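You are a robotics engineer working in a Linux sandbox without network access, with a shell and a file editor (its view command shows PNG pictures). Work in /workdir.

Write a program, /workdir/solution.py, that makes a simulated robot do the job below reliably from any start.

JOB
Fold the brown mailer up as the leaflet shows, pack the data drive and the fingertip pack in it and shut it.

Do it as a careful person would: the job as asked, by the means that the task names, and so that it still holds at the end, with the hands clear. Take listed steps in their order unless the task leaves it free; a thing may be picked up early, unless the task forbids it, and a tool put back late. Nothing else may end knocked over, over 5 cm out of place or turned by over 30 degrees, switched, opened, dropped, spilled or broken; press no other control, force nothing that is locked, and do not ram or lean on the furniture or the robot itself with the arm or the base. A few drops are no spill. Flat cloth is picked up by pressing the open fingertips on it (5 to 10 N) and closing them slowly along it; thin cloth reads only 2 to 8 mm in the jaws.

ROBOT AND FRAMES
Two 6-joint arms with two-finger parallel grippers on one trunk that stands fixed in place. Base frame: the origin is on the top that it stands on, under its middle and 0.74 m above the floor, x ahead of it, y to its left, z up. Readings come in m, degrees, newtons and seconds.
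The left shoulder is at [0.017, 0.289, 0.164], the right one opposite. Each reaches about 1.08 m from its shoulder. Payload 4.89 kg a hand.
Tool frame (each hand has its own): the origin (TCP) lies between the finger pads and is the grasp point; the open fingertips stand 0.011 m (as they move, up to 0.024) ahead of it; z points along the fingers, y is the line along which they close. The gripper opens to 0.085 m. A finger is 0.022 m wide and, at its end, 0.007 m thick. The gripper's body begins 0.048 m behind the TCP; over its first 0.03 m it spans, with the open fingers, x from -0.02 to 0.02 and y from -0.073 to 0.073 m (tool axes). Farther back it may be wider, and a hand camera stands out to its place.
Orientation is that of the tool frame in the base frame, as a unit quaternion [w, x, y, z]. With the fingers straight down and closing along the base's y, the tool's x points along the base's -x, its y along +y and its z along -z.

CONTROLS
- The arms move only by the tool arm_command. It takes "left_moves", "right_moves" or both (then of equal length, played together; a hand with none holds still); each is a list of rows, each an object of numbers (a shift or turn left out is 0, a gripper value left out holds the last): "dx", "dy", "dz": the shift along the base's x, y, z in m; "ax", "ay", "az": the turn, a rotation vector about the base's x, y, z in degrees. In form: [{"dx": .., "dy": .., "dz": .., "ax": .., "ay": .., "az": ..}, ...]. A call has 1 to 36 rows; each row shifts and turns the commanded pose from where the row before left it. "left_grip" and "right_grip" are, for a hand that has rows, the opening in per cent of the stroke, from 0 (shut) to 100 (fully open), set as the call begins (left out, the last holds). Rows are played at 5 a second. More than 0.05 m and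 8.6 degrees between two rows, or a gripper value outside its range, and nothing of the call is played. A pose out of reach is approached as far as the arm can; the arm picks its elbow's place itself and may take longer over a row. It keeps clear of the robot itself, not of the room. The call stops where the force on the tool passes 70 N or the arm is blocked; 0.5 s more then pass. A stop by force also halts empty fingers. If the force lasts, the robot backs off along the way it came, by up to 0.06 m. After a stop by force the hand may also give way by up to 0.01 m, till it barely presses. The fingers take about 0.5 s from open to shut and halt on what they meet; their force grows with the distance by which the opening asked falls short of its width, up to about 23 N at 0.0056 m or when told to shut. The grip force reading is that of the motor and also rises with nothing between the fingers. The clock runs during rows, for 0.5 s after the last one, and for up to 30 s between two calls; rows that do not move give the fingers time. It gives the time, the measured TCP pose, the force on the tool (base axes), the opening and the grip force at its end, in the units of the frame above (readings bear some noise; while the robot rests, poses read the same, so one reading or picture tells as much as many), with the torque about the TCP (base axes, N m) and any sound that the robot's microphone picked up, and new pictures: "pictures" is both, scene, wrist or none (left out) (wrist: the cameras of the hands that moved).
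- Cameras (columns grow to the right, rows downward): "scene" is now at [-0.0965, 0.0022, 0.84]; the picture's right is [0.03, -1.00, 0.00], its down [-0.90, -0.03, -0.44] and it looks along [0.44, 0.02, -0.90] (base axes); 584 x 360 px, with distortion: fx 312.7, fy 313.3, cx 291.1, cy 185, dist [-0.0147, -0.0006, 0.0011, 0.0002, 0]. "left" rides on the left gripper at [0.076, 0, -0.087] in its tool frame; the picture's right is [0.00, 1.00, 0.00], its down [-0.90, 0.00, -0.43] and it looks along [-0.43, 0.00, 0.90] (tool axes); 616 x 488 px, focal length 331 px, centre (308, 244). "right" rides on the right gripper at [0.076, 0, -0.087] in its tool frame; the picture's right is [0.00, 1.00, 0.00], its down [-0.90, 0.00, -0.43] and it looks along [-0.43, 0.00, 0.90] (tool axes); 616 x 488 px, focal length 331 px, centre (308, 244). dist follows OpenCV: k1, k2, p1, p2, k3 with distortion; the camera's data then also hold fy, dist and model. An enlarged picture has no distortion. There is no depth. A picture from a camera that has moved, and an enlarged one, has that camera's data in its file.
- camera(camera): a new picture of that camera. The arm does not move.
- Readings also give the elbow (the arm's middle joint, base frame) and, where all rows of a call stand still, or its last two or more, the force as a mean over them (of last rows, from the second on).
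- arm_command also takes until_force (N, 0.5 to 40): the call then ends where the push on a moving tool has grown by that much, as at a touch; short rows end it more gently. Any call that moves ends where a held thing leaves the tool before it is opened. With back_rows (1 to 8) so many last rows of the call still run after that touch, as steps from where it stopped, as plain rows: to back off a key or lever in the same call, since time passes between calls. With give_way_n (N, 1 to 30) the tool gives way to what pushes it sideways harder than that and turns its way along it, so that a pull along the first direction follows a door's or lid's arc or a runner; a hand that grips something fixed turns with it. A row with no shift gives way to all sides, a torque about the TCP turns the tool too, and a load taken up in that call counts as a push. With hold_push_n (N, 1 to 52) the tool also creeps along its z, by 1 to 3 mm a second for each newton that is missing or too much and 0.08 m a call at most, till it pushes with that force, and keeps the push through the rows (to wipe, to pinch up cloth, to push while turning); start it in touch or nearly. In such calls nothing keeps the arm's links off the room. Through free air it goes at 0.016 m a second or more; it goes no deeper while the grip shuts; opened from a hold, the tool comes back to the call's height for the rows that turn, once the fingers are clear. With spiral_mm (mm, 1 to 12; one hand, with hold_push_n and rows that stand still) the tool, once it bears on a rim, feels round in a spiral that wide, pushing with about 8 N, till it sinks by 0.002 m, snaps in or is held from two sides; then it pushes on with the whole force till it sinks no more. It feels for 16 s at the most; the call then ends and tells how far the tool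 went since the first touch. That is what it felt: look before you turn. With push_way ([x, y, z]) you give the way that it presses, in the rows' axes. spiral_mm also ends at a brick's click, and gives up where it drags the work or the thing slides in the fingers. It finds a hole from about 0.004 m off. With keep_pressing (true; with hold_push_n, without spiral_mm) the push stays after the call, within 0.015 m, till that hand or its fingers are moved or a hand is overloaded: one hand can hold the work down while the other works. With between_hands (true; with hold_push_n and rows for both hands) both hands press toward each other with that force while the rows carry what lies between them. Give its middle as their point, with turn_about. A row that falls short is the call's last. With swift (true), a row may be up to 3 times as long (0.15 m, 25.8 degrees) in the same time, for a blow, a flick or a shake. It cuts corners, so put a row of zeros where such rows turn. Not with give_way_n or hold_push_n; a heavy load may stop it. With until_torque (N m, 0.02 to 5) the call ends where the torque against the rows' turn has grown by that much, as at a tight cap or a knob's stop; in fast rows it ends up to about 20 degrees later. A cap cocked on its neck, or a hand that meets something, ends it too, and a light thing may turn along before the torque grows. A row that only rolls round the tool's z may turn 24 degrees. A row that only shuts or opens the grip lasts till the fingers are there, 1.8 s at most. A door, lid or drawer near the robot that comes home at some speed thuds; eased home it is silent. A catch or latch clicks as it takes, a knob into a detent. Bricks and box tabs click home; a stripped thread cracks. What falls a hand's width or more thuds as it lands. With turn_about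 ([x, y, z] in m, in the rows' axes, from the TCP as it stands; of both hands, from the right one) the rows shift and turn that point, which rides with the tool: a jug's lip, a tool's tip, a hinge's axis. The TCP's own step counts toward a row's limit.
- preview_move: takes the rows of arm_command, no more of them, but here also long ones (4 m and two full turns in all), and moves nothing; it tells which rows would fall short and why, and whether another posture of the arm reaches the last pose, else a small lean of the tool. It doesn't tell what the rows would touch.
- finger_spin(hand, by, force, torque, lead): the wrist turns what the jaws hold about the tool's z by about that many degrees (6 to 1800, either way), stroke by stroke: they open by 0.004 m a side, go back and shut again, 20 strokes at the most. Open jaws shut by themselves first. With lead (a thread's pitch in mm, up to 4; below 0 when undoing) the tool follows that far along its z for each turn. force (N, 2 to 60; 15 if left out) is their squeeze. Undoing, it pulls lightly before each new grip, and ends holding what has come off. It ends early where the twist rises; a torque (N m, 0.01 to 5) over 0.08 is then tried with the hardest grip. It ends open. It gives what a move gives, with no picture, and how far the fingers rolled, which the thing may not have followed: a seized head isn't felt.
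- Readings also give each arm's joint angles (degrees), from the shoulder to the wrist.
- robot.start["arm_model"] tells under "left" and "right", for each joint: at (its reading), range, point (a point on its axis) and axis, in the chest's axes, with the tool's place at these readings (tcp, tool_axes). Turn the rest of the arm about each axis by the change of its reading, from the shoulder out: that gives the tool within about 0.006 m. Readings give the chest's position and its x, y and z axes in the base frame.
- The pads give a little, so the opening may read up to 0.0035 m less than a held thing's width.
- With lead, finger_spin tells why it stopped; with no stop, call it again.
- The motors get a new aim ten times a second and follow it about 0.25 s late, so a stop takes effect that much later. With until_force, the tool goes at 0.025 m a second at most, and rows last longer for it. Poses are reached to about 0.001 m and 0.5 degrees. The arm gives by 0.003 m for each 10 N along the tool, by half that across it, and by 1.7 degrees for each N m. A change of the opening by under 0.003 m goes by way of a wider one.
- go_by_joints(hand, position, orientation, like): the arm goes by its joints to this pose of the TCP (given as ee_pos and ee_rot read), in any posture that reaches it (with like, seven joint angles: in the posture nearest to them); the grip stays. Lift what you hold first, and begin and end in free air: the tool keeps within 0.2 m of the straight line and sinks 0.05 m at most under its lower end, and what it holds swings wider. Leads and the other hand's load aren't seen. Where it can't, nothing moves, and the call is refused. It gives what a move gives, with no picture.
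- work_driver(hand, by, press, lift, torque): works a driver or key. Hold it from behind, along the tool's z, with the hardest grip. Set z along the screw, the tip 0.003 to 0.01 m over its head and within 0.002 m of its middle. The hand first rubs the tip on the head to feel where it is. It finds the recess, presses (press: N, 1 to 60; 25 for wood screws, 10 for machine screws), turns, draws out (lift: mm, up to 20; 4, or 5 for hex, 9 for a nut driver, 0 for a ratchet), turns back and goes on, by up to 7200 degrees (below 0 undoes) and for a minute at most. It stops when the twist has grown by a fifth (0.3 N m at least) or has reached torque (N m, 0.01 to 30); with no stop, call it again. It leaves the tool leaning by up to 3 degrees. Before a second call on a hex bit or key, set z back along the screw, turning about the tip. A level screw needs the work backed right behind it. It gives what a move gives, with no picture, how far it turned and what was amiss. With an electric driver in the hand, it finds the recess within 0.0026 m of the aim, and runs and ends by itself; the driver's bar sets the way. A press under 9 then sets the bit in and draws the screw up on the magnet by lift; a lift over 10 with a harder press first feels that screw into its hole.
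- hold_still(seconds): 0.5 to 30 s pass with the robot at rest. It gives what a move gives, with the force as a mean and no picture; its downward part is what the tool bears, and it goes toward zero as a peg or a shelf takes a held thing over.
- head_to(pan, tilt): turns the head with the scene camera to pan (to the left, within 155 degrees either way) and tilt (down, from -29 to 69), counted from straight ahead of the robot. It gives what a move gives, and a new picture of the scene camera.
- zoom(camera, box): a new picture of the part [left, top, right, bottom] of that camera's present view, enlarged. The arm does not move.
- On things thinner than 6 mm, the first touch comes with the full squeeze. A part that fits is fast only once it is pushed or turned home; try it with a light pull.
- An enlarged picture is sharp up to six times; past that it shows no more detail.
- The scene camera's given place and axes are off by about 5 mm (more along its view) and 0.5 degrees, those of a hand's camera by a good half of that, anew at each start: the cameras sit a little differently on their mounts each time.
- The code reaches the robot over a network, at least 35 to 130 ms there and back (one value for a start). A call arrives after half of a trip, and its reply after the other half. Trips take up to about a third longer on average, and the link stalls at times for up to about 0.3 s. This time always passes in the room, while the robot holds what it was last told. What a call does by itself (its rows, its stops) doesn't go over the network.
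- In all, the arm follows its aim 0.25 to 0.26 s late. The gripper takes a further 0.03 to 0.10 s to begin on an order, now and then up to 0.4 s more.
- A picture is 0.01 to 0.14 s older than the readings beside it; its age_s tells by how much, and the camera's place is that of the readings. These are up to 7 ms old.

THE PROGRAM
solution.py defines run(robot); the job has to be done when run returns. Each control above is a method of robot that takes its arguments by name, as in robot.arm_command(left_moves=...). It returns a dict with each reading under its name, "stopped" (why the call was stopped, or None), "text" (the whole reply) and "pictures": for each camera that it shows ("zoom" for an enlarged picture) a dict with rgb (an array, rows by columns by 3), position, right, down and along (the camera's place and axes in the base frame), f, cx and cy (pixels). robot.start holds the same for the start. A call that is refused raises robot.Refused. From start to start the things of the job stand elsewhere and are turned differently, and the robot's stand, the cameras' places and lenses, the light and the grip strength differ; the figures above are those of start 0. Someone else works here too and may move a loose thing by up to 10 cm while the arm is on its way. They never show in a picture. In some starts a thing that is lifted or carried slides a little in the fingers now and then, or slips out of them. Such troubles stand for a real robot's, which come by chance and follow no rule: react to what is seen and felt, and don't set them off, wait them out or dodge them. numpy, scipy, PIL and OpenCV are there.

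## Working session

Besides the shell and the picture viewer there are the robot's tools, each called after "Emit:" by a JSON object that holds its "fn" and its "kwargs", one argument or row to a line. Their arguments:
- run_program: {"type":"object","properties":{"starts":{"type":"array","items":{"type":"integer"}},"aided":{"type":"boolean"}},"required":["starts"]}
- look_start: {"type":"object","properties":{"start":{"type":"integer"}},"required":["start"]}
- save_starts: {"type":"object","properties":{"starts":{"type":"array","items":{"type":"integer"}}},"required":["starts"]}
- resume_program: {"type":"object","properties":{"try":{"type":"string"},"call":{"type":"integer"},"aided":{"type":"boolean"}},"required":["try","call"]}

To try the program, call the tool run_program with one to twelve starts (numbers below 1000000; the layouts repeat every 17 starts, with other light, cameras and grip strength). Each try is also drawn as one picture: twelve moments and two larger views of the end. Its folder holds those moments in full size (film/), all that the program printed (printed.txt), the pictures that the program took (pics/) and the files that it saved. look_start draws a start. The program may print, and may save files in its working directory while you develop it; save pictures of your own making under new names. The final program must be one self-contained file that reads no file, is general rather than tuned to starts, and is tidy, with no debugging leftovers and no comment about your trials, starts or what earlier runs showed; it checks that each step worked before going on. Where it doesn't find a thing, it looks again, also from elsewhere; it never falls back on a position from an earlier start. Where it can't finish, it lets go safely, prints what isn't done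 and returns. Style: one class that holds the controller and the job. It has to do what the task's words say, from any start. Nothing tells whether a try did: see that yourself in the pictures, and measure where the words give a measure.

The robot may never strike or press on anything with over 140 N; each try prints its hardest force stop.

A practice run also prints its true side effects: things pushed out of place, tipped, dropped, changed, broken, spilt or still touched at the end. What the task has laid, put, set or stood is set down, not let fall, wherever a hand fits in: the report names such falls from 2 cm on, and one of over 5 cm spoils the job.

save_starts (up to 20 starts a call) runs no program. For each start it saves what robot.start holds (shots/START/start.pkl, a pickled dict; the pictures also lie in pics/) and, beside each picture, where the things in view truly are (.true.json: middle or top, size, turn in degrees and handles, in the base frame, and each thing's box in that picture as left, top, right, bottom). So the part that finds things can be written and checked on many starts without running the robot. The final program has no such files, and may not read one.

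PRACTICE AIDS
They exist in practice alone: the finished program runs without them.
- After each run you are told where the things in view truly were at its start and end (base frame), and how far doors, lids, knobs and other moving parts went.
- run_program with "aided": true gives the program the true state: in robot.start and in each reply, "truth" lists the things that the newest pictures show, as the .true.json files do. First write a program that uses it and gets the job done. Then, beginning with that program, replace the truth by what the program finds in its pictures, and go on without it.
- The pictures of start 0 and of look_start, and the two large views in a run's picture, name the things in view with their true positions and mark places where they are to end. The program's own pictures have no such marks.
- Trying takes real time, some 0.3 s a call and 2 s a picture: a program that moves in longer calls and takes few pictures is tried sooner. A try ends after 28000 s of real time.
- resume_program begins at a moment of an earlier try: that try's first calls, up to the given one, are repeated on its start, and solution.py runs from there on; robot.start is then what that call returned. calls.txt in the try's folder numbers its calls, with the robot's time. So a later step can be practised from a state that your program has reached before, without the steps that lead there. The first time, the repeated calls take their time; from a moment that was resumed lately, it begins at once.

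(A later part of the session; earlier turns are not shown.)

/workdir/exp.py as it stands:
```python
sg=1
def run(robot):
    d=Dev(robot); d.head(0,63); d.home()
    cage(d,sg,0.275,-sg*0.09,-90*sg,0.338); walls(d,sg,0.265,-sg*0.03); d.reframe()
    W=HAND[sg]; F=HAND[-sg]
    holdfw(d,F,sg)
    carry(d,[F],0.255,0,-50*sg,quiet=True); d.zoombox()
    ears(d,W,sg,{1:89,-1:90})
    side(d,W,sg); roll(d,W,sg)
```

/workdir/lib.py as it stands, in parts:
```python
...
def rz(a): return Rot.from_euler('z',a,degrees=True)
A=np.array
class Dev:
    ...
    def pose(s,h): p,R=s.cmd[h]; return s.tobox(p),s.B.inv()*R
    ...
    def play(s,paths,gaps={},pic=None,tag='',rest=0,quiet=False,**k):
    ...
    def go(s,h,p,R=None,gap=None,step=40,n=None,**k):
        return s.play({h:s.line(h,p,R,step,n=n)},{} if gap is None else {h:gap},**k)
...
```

```bash
cd /workdir; ls; wc -l lib.py exp.py geo.py dry.py arm.py
```

```text
__pycache__
arm.py
dry.py
edge.py
exp.py
exp_side1.py
fitprev.py
geo.py
last.sh
lib.py
mk.sh
mont.py
pics
rect.py
runs
shots
solution.py
start0
tmp
  228 lib.py
    9 exp.py
   59 geo.py
   65 dry.py
   55 arm.py
  416 total
creep saturates: rest=0.595*max after ~8 s hold (130->77).
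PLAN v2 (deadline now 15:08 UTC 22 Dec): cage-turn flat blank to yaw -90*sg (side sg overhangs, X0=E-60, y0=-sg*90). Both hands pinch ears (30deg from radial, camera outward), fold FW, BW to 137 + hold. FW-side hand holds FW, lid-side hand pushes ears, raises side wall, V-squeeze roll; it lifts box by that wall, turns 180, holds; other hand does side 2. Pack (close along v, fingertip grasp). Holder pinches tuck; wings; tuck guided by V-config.
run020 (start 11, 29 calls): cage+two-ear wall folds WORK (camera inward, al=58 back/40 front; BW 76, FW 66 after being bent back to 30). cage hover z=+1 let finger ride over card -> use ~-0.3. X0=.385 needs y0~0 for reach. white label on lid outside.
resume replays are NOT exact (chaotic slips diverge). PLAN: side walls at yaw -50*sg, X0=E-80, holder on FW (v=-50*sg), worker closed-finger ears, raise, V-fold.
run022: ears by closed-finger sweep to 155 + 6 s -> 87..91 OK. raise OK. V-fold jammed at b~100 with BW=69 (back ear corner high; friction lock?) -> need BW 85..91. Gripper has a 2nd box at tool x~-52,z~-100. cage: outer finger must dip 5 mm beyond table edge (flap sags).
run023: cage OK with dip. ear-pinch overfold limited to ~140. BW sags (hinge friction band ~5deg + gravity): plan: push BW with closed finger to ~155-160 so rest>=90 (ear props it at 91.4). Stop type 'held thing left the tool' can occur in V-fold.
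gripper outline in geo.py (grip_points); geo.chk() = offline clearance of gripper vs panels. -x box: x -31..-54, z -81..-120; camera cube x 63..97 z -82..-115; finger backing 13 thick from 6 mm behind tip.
```

```bash
cd /workdir; cat lib.py; echo -----------; cat exp.py
```

```text
import json, numpy as np
from scipy.spatial.transform import Rotation as Rot
np.set_printoptions(precision=1, suppress=True, linewidth=200)
def q2r(q): return Rot.from_quat([q[1],q[2],q[3],q[0]])
DOWN=q2r([0,0,1,0])
def rx(a): return Rot.from_euler('x',a,degrees=True)
def ry(a): return Rot.from_euler('y',a,degrees=True)
def rz(a): return Rot.from_euler('z',a,degrees=True)
A=np.array
class Dev:
    """poses in mm in the box frame"""
    def __init__(s,robot,o=None,yaw=None):
        s.robot=robot; s.r=robot.start; s.cmd={}; s.gap={}
        for h in ('left','right'): s.sync(h); s.gap[h]=s.r[h+'_finger_gap']*1000
        s.T={}; s.upd(s.r)
        if o is not None: s.frame(o,yaw)
        else: s.reframe()
    def frame(s,o,yaw): s.o=A([o[0],o[1],0.]); s.B=rz(yaw); s.yaw=yaw
    def reframe(s):
        if 'dry' in type(s.robot).__dict__ and hasattr(s,'o'): return
        t=s.T['mailer']; s.frame(t['centre'],(t['yaw']-90))
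    def upd(s,r):
        tr=r.get('truth') or []
        if isinstance(tr,dict): tr=tr['things']
        s.seen={}
        for t in tr:
            n=t['name'].replace('brown mailer ','').replace('brown ','')
            s.T[n]=t; s.seen[n]=t
    def show(s,tag=''):
        o=[]
        for n,t in sorted(s.seen.items()):
            sh=''.join(w[0] for w in n.split()).upper() if ' ' in n else n
            if 'now' in t:
                if abs(t['now'])>0.9: o.append(f"{sh}={t['now']:.0f}")
            elif n=='mailer': o.append(f"[box {s.tobox(t['centre'])} yaw {t['yaw']-90-s.yaw:.0f} tilt {t['tilt']}]")
        print('   T',tag,' '.join(o))
    def tobox(s,p): return s.B.inv().apply(A(p)-s.o)*1000
    def sync(s,h): s.cmd[h]=(A(s.r[h+'_ee_pos']),q2r(s.r[h+'_ee_rot']))
    def pose(s,h): p,R=s.cmd[h]; return s.tobox(p),s.B.inv()*R
    def rows(s,h,path):
        p,R=s.cmd[h]; rows=[]
        for (q,Q) in path:
            q=s.o+s.B.apply(A(q,float)/1000); Q=s.B*Q
            d=q-p; a=np.degrees((Q*R.inv()).as_rotvec())
            rows.append(dict(dx=d[0],dy=d[1],dz=d[2],ax=a[0],ay=a[1],az=a[2])); p,R=q,Q
        return rows,(p,R)
    def line(s,h,p,R=None,step=40,astep=7.5,n=None,start=None):
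        p0,R0=start or s.pose(h); R=R0 if R is None else R; p=A(p,float); w=(R*R0.inv()).as_rotvec()
        n=n or int(max(np.linalg.norm(p-p0)/step,np.degrees(np.linalg.norm(w))/astep))+1
        return [(p0+(p-p0)*k/n,Rot.from_rotvec(w*k/n)*R0) for k in range(1,n+1)]
    def play(s,paths,gaps={},pic=None,tag='',rest=0,quiet=False,**k):
        n=max(len(p) for p in paths.values())+rest
        paths={h:list(p)+[p[-1]]*(n-len(p)) for h,p in paths.items()}
        m=max(len(s.line(h,*p[0],45,8.2)) for h,p in paths.items())
        if m>1: paths={h:s.line(h,*p[0],n=m)+p[1:] for h,p in paths.items()}; n+=m-1
        for i in range(0,n,36):
            kw=dict(k); ends={}
            for h,p in paths.items():
                kw[h+'_moves'],ends[h]=s.rows(h,p[i:i+36])
                if h in gaps and i==0: kw[h+'_grip']=min(100,gaps[h]/0.85); s.gap[h]=gaps[h]
            if pic and i+36>=n: kw['pictures']=pic
            s.r=s.robot.arm_command(**kw); s.cmd.update(ends)
            if s.r['stopped'] and 'left the tool' in s.r['stopped']:
                j=i+int(s.r['text'].split('stopped in row ')[1].split()[0])-1; print('   (left the tool)')
                for h in paths: s.sync(h)
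                return s.play({h:p[j:] for h,p in paths.items()},{},pic,tag,0,quiet,**k)
            if s.r['stopped'] or 'out of reach' in s.r['text'] or any(np.linalg.norm(s.cmd[h][0]-s.r[h+'_ee_pos'])>0.025 for h in paths):
                for h in paths: s.sync(h)
                break
        bad='out of reach' in s.r['text'] or (s.r['stopped'] and 'as was asked' not in s.r['stopped'])
        if not quiet or bad or 'click' in s.r['text']: s.log(tag,paths)
        if 'out of reach' in s.r['text']: raise SystemExit
        if pic: s.upd(s.r); s.show()
        return s.r
    def log(s,tag,hands=('left','right')):
        o=f"{s.r['time']:.0f}s {tag}:"
        for h in hands:
            p=s.tobox(s.r[h+'_ee_pos']); e=p-s.pose(h)[0]
            ae=np.degrees((q2r(s.r[h+'_ee_rot'])*s.cmd[h][1].inv()).magnitude())
            o+=f" {h[0].upper()}{p}"+(f" err{e}" if np.abs(e).max()>0.8 else '')+(f" aerr{ae:.1f}" if ae>1 else '')+f" F{s.B.inv().apply(s.r[h+'_force'])} g{s.r[h+'_finger_gap']*1000:.1f}"
        std=('time','left_','right_','chest','head pan','left joints allow','right joints allow')
        ex=[l for l in s.r['text'].split('\n') if l and not l.startswith(std)]
        print(o,' | '.join(ex).replace('out of reach, approached as far as the arm can','OOR').replace('the force on the tool changed by as much as was asked','TOUCH').replace("; the commanded pose now lies on the row's line, as far along as the tool got",'')[:300])
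    def go(s,h,p,R=None,gap=None,step=40,n=None,**k):
        return s.play({h:s.line(h,p,R,step,n=n)},{} if gap is None else {h:gap},**k)
    def grip(s,h,gap,**k): return s.play({h:[s.pose(h)]*3},{h:gap},**k)
    def look(s,cam='scene',tag=''):
        r=s.robot.camera(camera=cam); s.upd(r); s.show(tag); return r
    def zoom(s,cam,box,tag=''):
        r=s.robot.zoom(camera=cam,box=box); s.upd(r); s.show(tag); return r
    def zoombox(s,p=(0,0,30),half=100,tag=''):
        c=s.scam; d=s.o+s.B.apply(A(p)/1000)-c['position']; z=d@c['along']
        x=c['f']*(d@c['right'])/z+c['cx']; y=c['f']*(d@c['down'])/z+c['cy']; hh=half*360/584
        return s.zoom('scene',[int(x-half),int(y-hh),int(x+half),int(y+hh)],tag)
    def head(s,pan,tilt):
        s.r=s.robot.head_to(pan=pan,tilt=tilt); s.scam=s.r['pictures']['scene']; s.upd(s.r)
    def F(s,h,t=1.5):
        s.r=s.robot.hold_still(seconds=t); return s.B.inv().apply(s.r[h+'_force'])
    def home(s):
        o,y=s.o,s.yaw; s.frame([0,0],0)
        s.play({h:s.line(h,[450,300*k,220],rz(-90*k)*DOWN,n=18) for h,k in (('left',1),('right',-1))},quiet=True); s.frame(o,y)
    def press(s,h,p,R,depth=8,gap=85,z=3,above=40):
        """p: tip xy"""
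        L=reach(gap)
        s.go(h,tcp([p[0],p[1],z+above],R,L),R,gap=gap,quiet=True)
        M=R.as_matrix(); low=abs(M[2,0])*11+abs(M[2,1])*(gap/2+7)
        s.go(h,tcp([p[0],p[1],z+low+3],R,L),R,quiet=True)
        s.go(h,tcp([p[0],p[1],z+low-depth],R,L),R,step=3,rest=1,tag='press')
    def up(s,h,dz=60,**k): s.go(h,s.pose(h)[0]+[0,0,8],quiet=True,step=4); s.go(h,s.pose(h)[0]+[0,0,dz-8],quiet=True,**k)
def reach(gap): return float(np.interp(gap,[0,20,40,60,75,85],[23.8,23.8,22.3,18.9,14.6,11]))
def tcp(tip,R,L=23.8): return A(tip,float)-R.apply([0,0,L])
def cs(a): return np.cos(np.radians(a)),np.sin(np.radians(a))
def lean(f=0,o=0,yaw=90,k=-1):
    """k=+1 left hand, -1 right; f forward lean, o outward lean; yaw 90 camera outward, 180 camera front"""
    return ry(f)*rx(-k*o)*rz(-k*yaw)*DOWN
HAND={1:'left',-1:'right'}
def corners(R,gap=0):
    L=reach(gap); return R.apply([[a*11,b*(gap/2+7),L] for a in(1,-1) for b in (1,-1)])
def ontable(xy,R,z=0,gap=0):
    """tcp so that the tip's middle is over xy and its lowest corner at z"""
    c=corners(R,gap); m=c.mean(0); return A([xy[0]-m[0],xy[1]-m[1],z-c[:,2].min()])
def axes(t,x):
    t=A(t,float); t/=np.linalg.norm(t); x=A(x,float); x=x-t*(x@t); x/=np.linalg.norm(x)
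    return Rot.from_matrix(np.c_[x,np.cross(t,x),t])
def hinge(pose,c,R): return A(c)+R.apply(pose[0]-A(c)),R*pose[1]
def wall(pose,e,th): return hinge(pose,[e*66.5,0,1.5],ry(-e*th))
def span(a,b,step=7.5): return np.linspace(a,b,int(abs(b-a)/step)+2)[1:]
def back(pose,dist): return pose[0]-pose[1].apply([0,0,dist]),pose[1]
def both(d,goals,gaps={},step=40,**kw):
    n=max(len(d.line(h,*g,step)) for h,g in goals.items())
    return d.play({h:d.line(h,*g,n=n) for h,g in goals.items()},gaps,**kw)
def cage(d,sg,X,Y,yaw,E):
    S={1:-sg,-1:sg}; R={k:lean(-10*S[k],-10,90,k) for k in S}
    def P(k,c,z): return ontable([S[k]*(68+7+c),k*(167.2+11+c)],R[k],z)
    def to(c,z,step=40,**kw): both(d,{HAND[k]:(P(k,c,z),R[k]) for k in S},{h:0 for h in HAND.values()},step,**kw)
    to(12,80,quiet=True); to(12,6,quiet=True); to(12,-2,3,rest=1,quiet=True)
    z0={k:d.r[HAND[k]+'_ee_pos'][2]*1000-P(k,0,0)[2] for k in S}
    to(1.5,-0.3,3,rest=1,quiet=True)
    t=d.tobox([X,Y,0]); a=yaw-d.yaw; n=int((np.linalg.norm(t)/8+abs(a)/2.4)/8)+1; z={k:-0.3 for k in S}; o=''
    for i in range(n):
        def at(k,f):
            p=t*f+rz(a*f).apply(P(k,1.5,z[k])); x=(d.o+d.B.apply(t*f+rz(a*f).apply([S[k]*76,k*180,0]))/1000)[0]
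            return p-[0,0,np.clip(((x-E)*1000-20)/4,0,5)],rz(a*f)*R[k]
        d.play({HAND[k]:[at(k,f) for f in np.linspace(i/n,(i+1)/n,9)[1:]] for k in S},quiet=True)
        for k in S:
            if d.r[HAND[k]+'_ee_pos'][0]>E: continue
            m=d.r[HAND[k]+'_ee_pos'][2]*1000-P(k,0,0)[2]; f=d.r[HAND[k]+'_force'][2]
            z[k]=np.clip(z[k]+(max(f-2,0)/2.7 if f>1.5 else -(m+0.3))*0.7,-2.5,1.5); o+=f' {m:.1f}/{f:.0f}'
        o+=' |'
    d.frame([X,Y],yaw)
    to(6,4,quiet=True); to(10,120,quiet=True)
def earpose(e,sg,r=46,v=154):
    c,s=cs(58 if e<0 else 40); return A([e*(66.5+r),sg*v,1.5]),axes([-c*e,-s*sg,0],[s*e,-c*sg,0])
def Rw(sg,lam,mu=0):
    c,s=cs(lam); cm,sm=cs(mu); return axes([-sm,-sg*s*cm,-c*cm],[1,0,0])
def touch(p,n,R,gap=0):
    """tcp so that the tip touches the plane through p with outer normal n, its middle over p"""
    c=corners(R,gap); m=c.mean(0); return A(p)-m+A(n)*(-((c-m)@A(n)).min()),R
def earpush(e,sg,a,th,R,r=42,h=32,off=0):
    # flat coordinates: ear folds up about the line v=sg*105.2
    c,s=cs(a); p=A([e*(66.5+h),sg*(105.2+r*c),1.5+r*s]); n=A([0,sg*s,-c])
    W=ry(-e*th); p=hinge((p+n*(1.5+off),W),[e*66.5,0,1.5],W)[0]
    return touch(p,W.apply(n),R)
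def vfold(sg,u,b,g,a=90,push=0):
    """open fingertips on outer and inner wall"""
    def dr(x): c,s=cs(x); return A([c,s])
    H2=A([108,1.5])+63.3*dr(a); H3=H2+6.7*dr(a+b/2)
    q0=H2+1.5*dr(a-90); p0=H3+1.5*dr(a+b-90)
    rho=(g-np.linalg.norm(p0-q0))/(2*cs(b/2)[0]) if b<170 else 42
    rho=min(rho,52)
    m=(q0-rho*dr(a)+p0+rho*dr(a+b))/2; R=Rw(sg,180-a-b/2)
    return tcp([u,sg*m[0],m[1]],R,reach(g)-push),R
def carry(d,hands,X,Y,yaw,step=12,**kw):
    t=d.tobox([X,Y,0]); a=yaw-d.yaw; n=int(np.linalg.norm(t)/step+abs(a)/4)+2
    d.play({h:[(t*f+rz(a*f).apply(d.pose(h)[0]),rz(a*f)*d.pose(h)[1]) for f in np.linspace(0,1,n)[1:]] for h in hands},rest=1,tag='carry',**kw)
    d.frame([X,Y],yaw)
def walls(d,sg,X,Y):
    H={-1:HAND[sg],1:HAND[-sg]}
    both(d,{H[e]:(A([e*150,sg*200,180]),axes([0,-0.4*sg,-1],[e,0,0])) for e in H},quiet=True); d.zoombox(); d.reframe()
    G={e:earpose(e,sg) for e in H}
    both(d,{H[e]:wall(back(G[e],70),e,30) for e in H},{h:30 for h in H.values()},quiet=True)
    both(d,{H[e]:back(G[e],60) for e in H},quiet=True)
    both(d,{H[e]:G[e] for e in H},step=15,rest=1,quiet=True)
    both(d,{H[e]:G[e] for e in H},{h:0 for h in H.values()},rest=2,tag='pinch')
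    def fold(e,a,b,**k): d.play({H[e]:[wall(G[e],e,x) for x in span(a,b,6)]},rest=1,quiet=True,**k)
    B,F=H[-1],H[1]
    fold(1,0,135); d.F(F,6); fold(1,135,40)
    fold(-1,0,135); d.F(F,5); fold(-1,135,76)
    carry(d,H.values(),X,Y,-90*sg,quiet=True)
    d.grip(B,50,quiet=True); d.go(B,*back(d.pose(B),70),quiet=True)
    p,R=bwpush(sg,68,12); d.go(B,p+[-30,sg*150,30],R,gap=0,quiet=True); d.go(B,p,R,quiet=True)
    d.play({B:[bwpush(sg,a) for a in span(68,158,5)]},rest=1,tag='bw'); d.F(F,8); d.zoombox()
    d.play({B:[bwpush(sg,a) for a in span(158,78,5)]},quiet=True); d.go(B,d.pose(B)[0]+[-20,sg*190,60],quiet=True)
    fold(1,40,75); d.grip(F,50,quiet=True); d.go(F,*back(d.pose(F),70),quiet=True); d.zoombox()
def Rear(e,sg,a):
    if e<0: return Rw(sg,np.interp(a,[40,130],[55,15]),np.interp(a,[15,75],[0,27]))
    return Rw(sg,np.interp(a,[0,100],[25,0]),np.interp(a,[90,150],[0,-4]))
def bwpush(sg,th,off=0):
    W=ry(th); p=hinge((A([-66.5-50,sg*40,-off]),W),[-66.5,0,1.5],W)[0]
    c,s=cs(np.interp(th,[68,135],[58,0])); az=rz(-sg*25)
    return touch(p,W.apply([0,0,-1]),az*axes([s,0,-c],[-1,0,0]))
def ears(d,W,sg,TH):
    for e in (-1,1):
        th=TH[e]; a0=-25 if e<0 else -5
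        s=earpush(e,sg,a0,th,Rear(e,sg,a0),off=8)
        d.go(W,s[0]+[0,sg*80,60],s[1],gap=0,quiet=True); d.go(W,*s,quiet=True)
        d.play({W:[earpush(e,sg,a,th,Rear(e,sg,a)) for a in span(a0,153,7)]},rest=1,quiet=True); d.F(W,6)
        d.play({W:[earpush(e,sg,a,th,Rear(e,sg,a)) for a in span(153,65,10)]},quiet=True)
        d.go(W,d.pose(W)[0]+[0,sg*50,50],quiet=True)
    d.zoombox()
def side(d,W,sg):
    def up(a,off=0):
        c,s=cs(a); n=A([0,sg*s,-c]); return touch(A([30,sg*(108+40*c),1.5+40*s])+n*(1.5+off),n,Rw(sg,np.interp(a,[0,60],[100,90])))
    d.go(W,[30,sg*290,60],Rw(sg,70),quiet=True); d.go(W,[30,sg*285,-50],Rw(sg,100),quiet=True)
    d.go(W,*up(0,25),quiet=True)
    d.play({W:[up(a) for a in span(0,90,6)]},rest=1,quiet=True); d.F(W,3)
    p,R=d.pose(W); d.play({W:d.line(W,p+[0,0,15],R,n=2)},{W:50},quiet=True)
    d.go(W,*vfold(sg,15,0,80),gap=80,n=5,rest=1,quiet=True)
def roll(d,W,sg):
    for g,b0,b1 in ((80,0,50),(80,50,90),(55,90,122),(36,122,146),(24,146,160),(15,160,172),(7,172,180)):
        d.play({W:[vfold(sg,15,b,g) for b in np.linspace(b0,b1,8)]},{W:g},rest=1,tag=f'v{b1}',until_force=25); d.zoombox()
        if d.r['stopped']: return
    d.grip(W,0,tag='shut'); d.grip(W,40,quiet=True); d.up(W,70); d.zoombox()
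def holdfw(d,F,sg):
    def hold(th,up=0): return wall(back((A([66.5+46,-sg*62,1.5]),axes([-1,0,0],[0,-sg,0])),up),1,th)
    d.go(F,d.pose(F)[0]+[0,0,50],quiet=True)
    d.go(F,*hold(80,80),gap=60,quiet=True); d.go(F,*hold(80),quiet=True); d.grip(F,0,quiet=True)
    d.play({F:[hold(a) for a in span(80,89)]},rest=1,tag='fw')
-----------
sg=1
def run(robot):
    d=Dev(robot); d.head(0,63); d.home()
    cage(d,sg,0.275,-sg*0.09,-90*sg,0.338); walls(d,sg,0.265,-sg*0.03); d.reframe()
    W=HAND[sg]; F=HAND[-sg]
    holdfw(d,F,sg)
    carry(d,[F],0.255,0,-50*sg,quiet=True); d.zoombox()
    ears(d,W,sg,{1:89,-1:90})
    side(d,W,sg); roll(d,W,sg)
```

```bash
cd /workdir; cat geo.py; echo ------; cat dry.py; echo ------; cat arm.py; echo -----; cat mk.sh last.sh mont.py; ls runs; ls tmp | head -50
```

```text
import numpy as np, cv2
from lib import *
def panels(a):
    """a: dict of angles FW BW lid tuck E(e,s) O T I W (s) -> name: (R, t, polygon) ; world = R*flat + t"""
    g=lambda k:a.get(k,0); out={}
    def add(n,par,c,R,poly):
        if par is None: out[n]=(Rot.identity(),np.zeros(3),A(poly,float)); return
        Rp,tp,_=out[par]; c=A([c[0],c[1],1.5]); out[n]=(Rp*R,Rp.apply(c-R.apply(c))+tp,A(poly,float))
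    rect=lambda u0,u1,v0,v1:[(u0,v0),(u1,v0),(u1,v1),(u0,v1)]
    add('base',None,0,0,rect(-66.5,66.5,-108,108))
    add('FW','base',(66.5,0),ry(-g('FW')),rect(66.5,129,-105.2,105.2))
    add('BW','base',(-66.5,0),ry(g('BW')),rect(-129.7,-66.5,-105.2,105.2))
    add('lid','BW',(-129.7,0),ry(g('lid')),rect(-260.3,-129.7,-97.2,97.2))
    add('tuck','lid',(-260.3,0),ry(g('tuck')),[(-260.3,-91.3),(-260.3,91.3),(-300,91.3),(-312,85),(-317.3,72),(-317.3,-72),(-312,-85),(-300,-91.3)])
    for s in (1,-1):
        for e,w in ((1,'FW'),(-1,'BW')):
            add(('E',e,s),w,(0,s*105.2),rx(s*g(('E',e,s))),[(e*69.5,s*105.2),(e*127.5,s*105.2),(e*125.5,s*142.5),(e*112,s*167.2),(e*69.5,s*167.2)])
        add(('O',s),'base',(0,s*108),rx(s*g(('O',s))),rect(-68,68,s*108,s*171.3))
        add(('T',s),('O',s),(0,s*171.3),rx(s*g(('T',s))),rect(-64,64,s*171.3,s*178))
        add(('I',s),('T',s),(0,s*178),rx(s*g(('I',s))),[(-63.5,s*178),(63.5,s*178),(61,s*241),(-61,s*241)])
        add(('W',s),'lid',(0,s*97.2),rx(s*g(('W',s))),[(-132.5,s*97.2),(-140,s*120),(-160,s*141),(-188,s*151.3),(-234.5,s*151.3),(-253.5,s*97.2)])
    return out
def box(x,y,z,st=6):
    g=[np.linspace(a,b,max(2,int(abs(b-a)/st)+1)) for a,b in (x,y,z)]
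    return np.stack(np.meshgrid(*g),-1).reshape(-1,3)
def grip_points(gap):
    L=reach(gap); h=gap/2; f=gap/85; P={}
    P['tip']=np.vstack([box((-11,11),(s*h,s*(h+7)),(L-37,L)) for s in (1,-1)])
    P['back']=np.vstack([box((-7,7),(s*(h+7),s*(h+13)),(L-37,L-6)) for s in (1,-1)])
    a=A([h+13,L-38]); b=A([h+32-2*f,L-46]); c=A([61+5*f,-63-22*f]); e=A([42,-83]); i=A([12,-60])
    li=[]
    for p,q,w in ((a,b,14),(b,c,14),(c,e,12),(A([h+3,L-38]),i,18)):
        for t in np.linspace(0,1,8):
            y,z=p+(q-p)*t; li+=[(x,s*y,z) for s in (1,-1) for x in (-w,0,w)]
    P['link']=np.vstack([li,box((-18,18),(-18,18),(-60,-48))])
    P['body']=A([(37*np.cos(t),38*np.sin(t),z) for t in np.linspace(0,6.28,20) for z in range(-260,-90,8)])
    P['box']=box((-54,-31),(-20,20),(-120,-81)); P['cam']=np.vstack([box((63,97),(-14,14),(-115,-82)),box((37,63),(-5,5),(-122,-108))])
    return P
def dist(pts,pan):
    R,t,poly=pan; q=R.inv().apply(pts-t); n=np.abs(q[:,2]-1.5)
    a=poly; b=np.roll(poly,-1,0); d=b-a; w=q[:,None,:2]-a; s=np.clip((w*d).sum(-1)/(d*d).sum(-1),0,1)
    e=np.linalg.norm(w-s[...,None]*d,axis=-1).min(1); cr=d[:,0]*w[...,1]-d[:,1]*w[...,0]
    e[(cr>=0).all(1)|(cr<=0).all(1)]=0
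    return np.hypot(e,np.maximum(n-1.5,0)).min()
def chk(name,seq,ok=(),lim=10,table=None):
    """seq: (label,pose,gap,angles)"""
    worst={}
    for lab,(p,R),gap,ang in seq:
        pa=panels(ang)
        for part,pts in grip_points(gap).items():
            w=R.apply(pts)+p
            for n,pn in pa.items():
                if part in('tip','back') and n in ok: continue
                dd=dist(w,pn)
                if dd<worst.get((part,n),(lim,))[0]: worst[part,n]=(dd,lab)
            if table is not None:
                on=table(w)
                if on.any() and w[on,2].min()<worst.get((part,'table'),(lim,))[0]: worst[part,'table']=(w[on,2].min(),lab)
    print(name,' '.join(f'{k[0]}/{k[1]}:{v[0]:.0f}@{v[1]:.0f}' for k,v in worst.items()).replace("'",'').replace(', ',','))
------
"""kinematic dry run of solution.py: python3 dry.py START"""
import os,sys,pickle,json,runpy,io,contextlib
from arm import *
def q2r(q): return Rot.from_quat([q[1],q[2],q[3],q[0]])
def problems(P):
    out=[];C={}
    for h in P:
        r=ik(h,*P[h])
        if r is None: out.append(f'{h} unreachable'); continue
        q,c=r; C[h]=c
        if q[2]>157: out.append(f'{h} elbow')
        if abs(q[5])>172: out.append(f'{h} q7')
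        if not 8<q[4]<168: out.append(f'{h} q6')
        if not -64<q[3]<271: out.append(f'{h} q5')
        o=own(c)
        if o[0]<0.03 and o[2]!='fing' and (o[0]<0.015 or o[2]!='cam'): out.append(f'{h} own {o[1:]}')
        if mast(c)[0]<0.04: out.append(f'{h} mast {mast(c)[1]}')
        f=floor(c)
        if f[0]<0.0: out.append(f'{h} floor {f[1]}')
    if len(C)==2:
        G=('grip','knuck','cam','fing','box')
        for n,a in C['left'].items():
            for m,b in C['right'].items():
                if cd(a,b)<(0.003 if n in G and m in G else 0.025): out.append(f'arms {n}/{m}')
    return out
class Fake:
    Refused=Exception
    dry=True
    def __init__(s,i):
        s.start=pickle.load(open(f'shots/{i}/start.pkl','rb')); s.start['truth']=json.load(open(f'shots/{i}/pics/000_scene.true.json'))['things']
        s.P={h:(A(s.start[h+'_ee_pos']),q2r(s.start[h+'_ee_rot'])) for h in('left','right')}; s.n=0; s.bad=0
    def resume(s,spec):
        import re
        o,yaw,L,R=eval(spec); s.start['truth']=[dict(name='brown mailer',centre=[o[0],o[1],0],yaw=yaw+90,tilt=0)]
        for h,p in(('left',L),('right',R)): s.P[h]=(A(p),q2r([0,0,1,0]))
        t=s.start['truth']; s.start=s.rep(); s.start['truth']=t
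    def rep(s):
        r=dict(s.start); r['text']=''; r['truth']=[]
        for h,(p,R) in s.P.items():
            q=R.as_quat(); r[h+'_ee_pos']=p; r[h+'_ee_rot']=[q[3],*q[:3]]
        return r
    def arm_command(s,**k):
        s.n+=1; seen=[]
        for i in range(max(len(k.get(h+'_moves',[])) for h in s.P)):
            for h in s.P:
                if h+'_moves' in k:
                    w=k[h+'_moves'][i]; p,R=s.P[h]; d=A([w.get(a,0) for a in('dx','dy','dz')]); a=A([w.get(a,0) for a in('ax','ay','az')])
                    if np.linalg.norm(d)>0.05 or np.linalg.norm(a)>8.6: seen.append('ROW TOO LONG')
                    s.P[h]=(p+d,Rot.from_rotvec(np.radians(a))*R)
            seen+=[x for x in problems(s.P) if x not in seen]
        if seen:
            import traceback
            ln=[f.lineno-NLIB for f in traceback.extract_stack() if f.filename.endswith('solution.py') and f.lineno>NLIB]
            print('call',s.n,'line',ln,seen,{h:(s.P[h][0]*1000).round() for h in s.P},file=sys.stderr); s.bad+=1
        return s.rep()
    def __getattr__(s,n):
        def f(**k): s.n+=1; return s.rep()
        return f
if __name__=='__main__':
    NLIB=len(open('lib.py').readlines())
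    for i in sys.argv[1:]:
        f=Fake(int(i)); EDGE[0]=[.44,.445,.438,.335,.439,.389,.386,.394,.38,.446,.388,.338,.43,.396,.389,.433,.379][int(i)%17]
        if 'AT' in os.environ: f.resume(os.environ['AT'])
        with contextlib.redirect_stdout(io.StringIO()): runpy.run_path('solution.py')['run'](f)
        print('start',i,'calls',f.n,'bad',f.bad)
------
import numpy as np
from scipy.spatial.transform import Rotation as Rot
A=np.array; Z=A([0,0,1.])
def ik(h,p,R):
    """p in m (base), R Rot -> dict of points, q"""
    s=1 if h=='left' else -1
    M=R.as_matrix(); t=M[:,2]; S=A([0.06,0.42*s,0.164]); W3=A(p)-0.242*t
    d=W3-S; r=np.hypot(d[0],d[1])
    if r<0.135: return None
    psi=np.arctan2(d[1],d[0])+s*np.arcsin(0.134/r)
    f=A([np.cos(psi),np.sin(psi),0]); n=-s*A([-np.sin(psi),np.cos(psi),0])
    c6=n@t; q6=np.arccos(np.clip(c6,-1,1)); dd=(t-n*c6)/max(np.sin(q6),1e-6)
    phi=np.arctan2(-dd@f,-dd[2]); c=f*np.cos(phi)-Z*np.sin(phi)
    W2=W3-0.1*c; W1=W2-0.134*n; e=W1-S; L=np.linalg.norm(e)
    cc=(L*L-0.425**2-0.392**2)/(2*0.425*0.392)
    if abs(cc)>1: return None
    q4=np.arccos(cc); q2=np.arctan2(e@f,e[2])-np.arctan2(0.392*np.sin(q4),0.425+0.392*np.cos(q4))
    a=f*np.sin(q2)+Z*np.cos(q2); E=S+0.425*a; b=(W1-E)/0.392
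    x=M[:,0]; q7=np.arctan2(np.cross(-c,x)@t,-c@x)*(-s)
    q=np.degrees([-s*psi,q2,q4,q2+q4-phi,q6,q7])
    P=A(p)
    caps={'base':(S-0.1*Z,S+0.02*Z,0.06),'sh':(S+0.038*n,S+0.158*n,0.06),'up':(S+0.138*n,S+0.138*n+0.4*a,0.05),
      'el':(E+0.027*n,E+0.147*n,0.055),'fore':(E+0.007*n+0.01*b,W1+0.007*n,0.038),
      'w1':(W1-0.013*n,W1+0.127*n,0.04),'w2':(W2-0.01*c,W2+0.11*c,0.04),'w3':(W3-0.02*t,W3+0.06*t,0.04),
      'grip':(W3+0.08*t,P-0.085*t,0.04),'knuck':(P-0.065*t-0.05*M[:,1],P-0.065*t+0.05*M[:,1],0.02),
      'cam':(P+0.08*x-0.095*t,P+0.04*x-0.11*t,0.018),'box':(P-0.045*x-0.09*t,P-0.045*x-0.11*t,0.022),'fing':(P-0.04*t,P+0.012*t,0.012)}
    return q,caps
def segd(p1,q1,p2,q2):
    d1=q1-p1;d2=q2-p2;r=p1-p2;a=d1@d1;e=d2@d2;f=d2@r;c=d1@r;b=d1@d2;den=a*e-b*b
    s=np.clip((b*f-c*e)/den,0,1) if den>1e-12 else 0
    t=(b*s+f)/e
    if t<0: t=0;s=np.clip(-c/a,0,1)
    elif t>1: t=1;s=np.clip((b-c)/a,0,1)
    return np.linalg.norm(p1+d1*s-p2-d2*t)
def cd(a,b): return segd(a[0],a[1],b[0],b[1])-a[2]-b[2]
def between(c1,c2): return min((cd(a,b),n,m) for n,a in c1.items() for m,b in c2.items())
def own(c): return min((cd(c[n],c[m]),n,m) for n in ('base','sh','up') for m in ('w1','w2','w3','grip','knuck','cam','fing'))
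def ownfore(c): return min((cd(c[n],c['fore']),n) for n in ('grip','knuck','cam'))
MAST=(A([0,0,0.]),A([0,0,0.8]),0.0)
def mast(c): return min((cd(a,MAST),n) for n,a in c.items())
EDGE=[0.45]
def floor(c):
    best=(1,'')
    for n,a in c.items():
        if n in('base','fing','knuck'): continue
        for t in np.linspace(0,1,5):
            p=a[0]+(a[1]-a[0])*t
            d=(p[2] if p[0]<EDGE[0] else np.hypot(p[0]-EDGE[0],max(p[2],0)))-a[2]
            best=min(best,(d,n))
    return best
if __name__=='__main__':
    def q2r(q): return Rot.from_quat([q[1],q[2],q[3],q[0]])
    print(ik('right',[0.1506,0.1988,0.2],q2r([0.764,-0.003,-0.645,-0.001]))[0])
    print(ik('left',[0.5482,0.1196,0.2974],q2r([0,0,1,0]))[0])
    print(ik('right',[0.3,0.1698,0.2505],q2r([-0.215,-0.001,0.977,-0.002]))[0])
-----
#!/bin/bash
cd /workdir; cat lib.py ${1:-exp.py} > solution.py; python3 -m py_compile solution.py
#!/bin/bash
ls -d /workdir/runs/* | tail -1
import cv2,sys,numpy as np,os
def mont(fs,out,cols=3,w=None):
    ims=[cv2.imread(f) for f in fs]
    w=w or ims[0].shape[1]
    ims=[cv2.resize(i,(w,int(i.shape[0]*w/i.shape[1])),interpolation=cv2.INTER_AREA) for i in ims]
    h=max(i.shape[0] for i in ims)
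    o=[]
    for f,i in zip(fs,ims):
        c=np.zeros((h,w,3),np.uint8); c[:i.shape[0]]=i
        cv2.putText(c,os.path.basename(f)[:-4],(3,14),0,0.5,(0,255,255),1); o.append(c)
    while len(o)%cols: o.append(o[0]*0)
    cv2.imwrite(out,np.vstack([np.hstack(o[r:r+cols]) for r in range(0,len(o),cols)]))
if __name__=='__main__':
    mont(sys.argv[3:],'tmp/a.png',int(sys.argv[1]),int(sys.argv[2]))
002_start4
003_start4
004_start4
005_start0
006_start0
007_start0
008_start11
009_start10
010_start10
011_start0
012_start9
013_start1
014_start11
015_start11
016_start11
017_start11
018_start11
019_start11
020_start11
021_start11
022_start11
023_start11
024_start11
a.png
all0.png
all1.png
blank.png
c.py
g.py
q.py
```

View /workdir/start0/pics/000_scene.png

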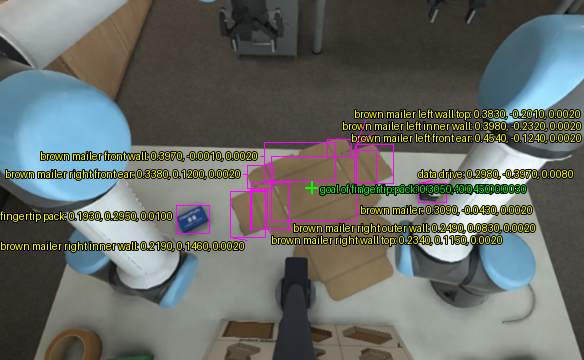

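```bash
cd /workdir
python3 - <<'E'
s=open('lib.py').read()
s=s.replace("def reach(gap):","""def roll7(h,p,R):
    s=1 if h=='left' else -1; M=R.as_matrix(); t=M[:,2]; d=A(p)-0.242*t-A([0.06,0.42*s,0.164]); Z=A([0,0,1.])
    psi=np.arctan2(d[1],d[0])+s*np.arcsin(min(1,0.134/np.hypot(d[0],d[1])))
    f=A([np.cos(psi),np.sin(psi),0]); n=-s*A([-np.sin(psi),np.cos(psi),0]); dd=t-n*(n@t)
    phi=np.arctan2(-dd@f,-dd[2]); c=f*np.cos(phi)-Z*np.sin(phi)
    return np.degrees(np.arctan2(np.cross(-c,M[:,0])@t,-c@M[:,0]))
def swingpath(d,h,p,R,step=40,n=None):
    p0,R0=d.pose(h); t0,t1=R0.apply([0,0,1]),R.apply([0,0,1]); ax=np.cross(t0,t1); an=np.arctan2(np.linalg.norm(ax),t0@t1); ax=ax/(np.linalg.norm(ax)+1e-9)*an
    q=lambda p,R:roll7(h,d.o+d.B.apply(A(p)/1000),d.B*R)
    q0,q1=q(p0,R0),q(p,R); n=n or int(max(np.linalg.norm(p-p0)/step,(np.degrees(an)+abs(q1-q0))/6))+2
    while True:
        out=[]
        for f in np.linspace(0,1,n+1)[1:]:
            P=p0+(p-p0)*f; Q=Rot.from_rotvec(ax*f)*R0; out.append((P,Q*rz(q0+(q1-q0)*f-q(P,Q))))
        if max(np.degrees((b[1]*a[1].inv()).magnitude()) for a,b in zip([(p0,R0)]+out,out))<8.2: return out
        n+=2
def swing(d,h,p,R,gap=None,**k): return d.play({h:swingpath(d,h,A(p,float),R)},{} if gap is None else {h:gap},**k)
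def reach(gap):""")
s=s.replace("d.go(W,s[0]+[0,sg*80,60],s[1],gap=0,quiet=True)","swing(d,W,s[0]+[0,sg*80,60],s[1],gap=0,quiet=True)")
s=s.replace("d.go(B,p+[-30,sg*150,30],R,gap=0,quiet=True)","swing(d,B,p+[-30,sg*150,30],R,gap=0,quiet=True)")
open('lib.py','w').write(s)
E
./mk.sh; python3 dry.py 11
```

```text
start 11 calls 88 bad 0
```

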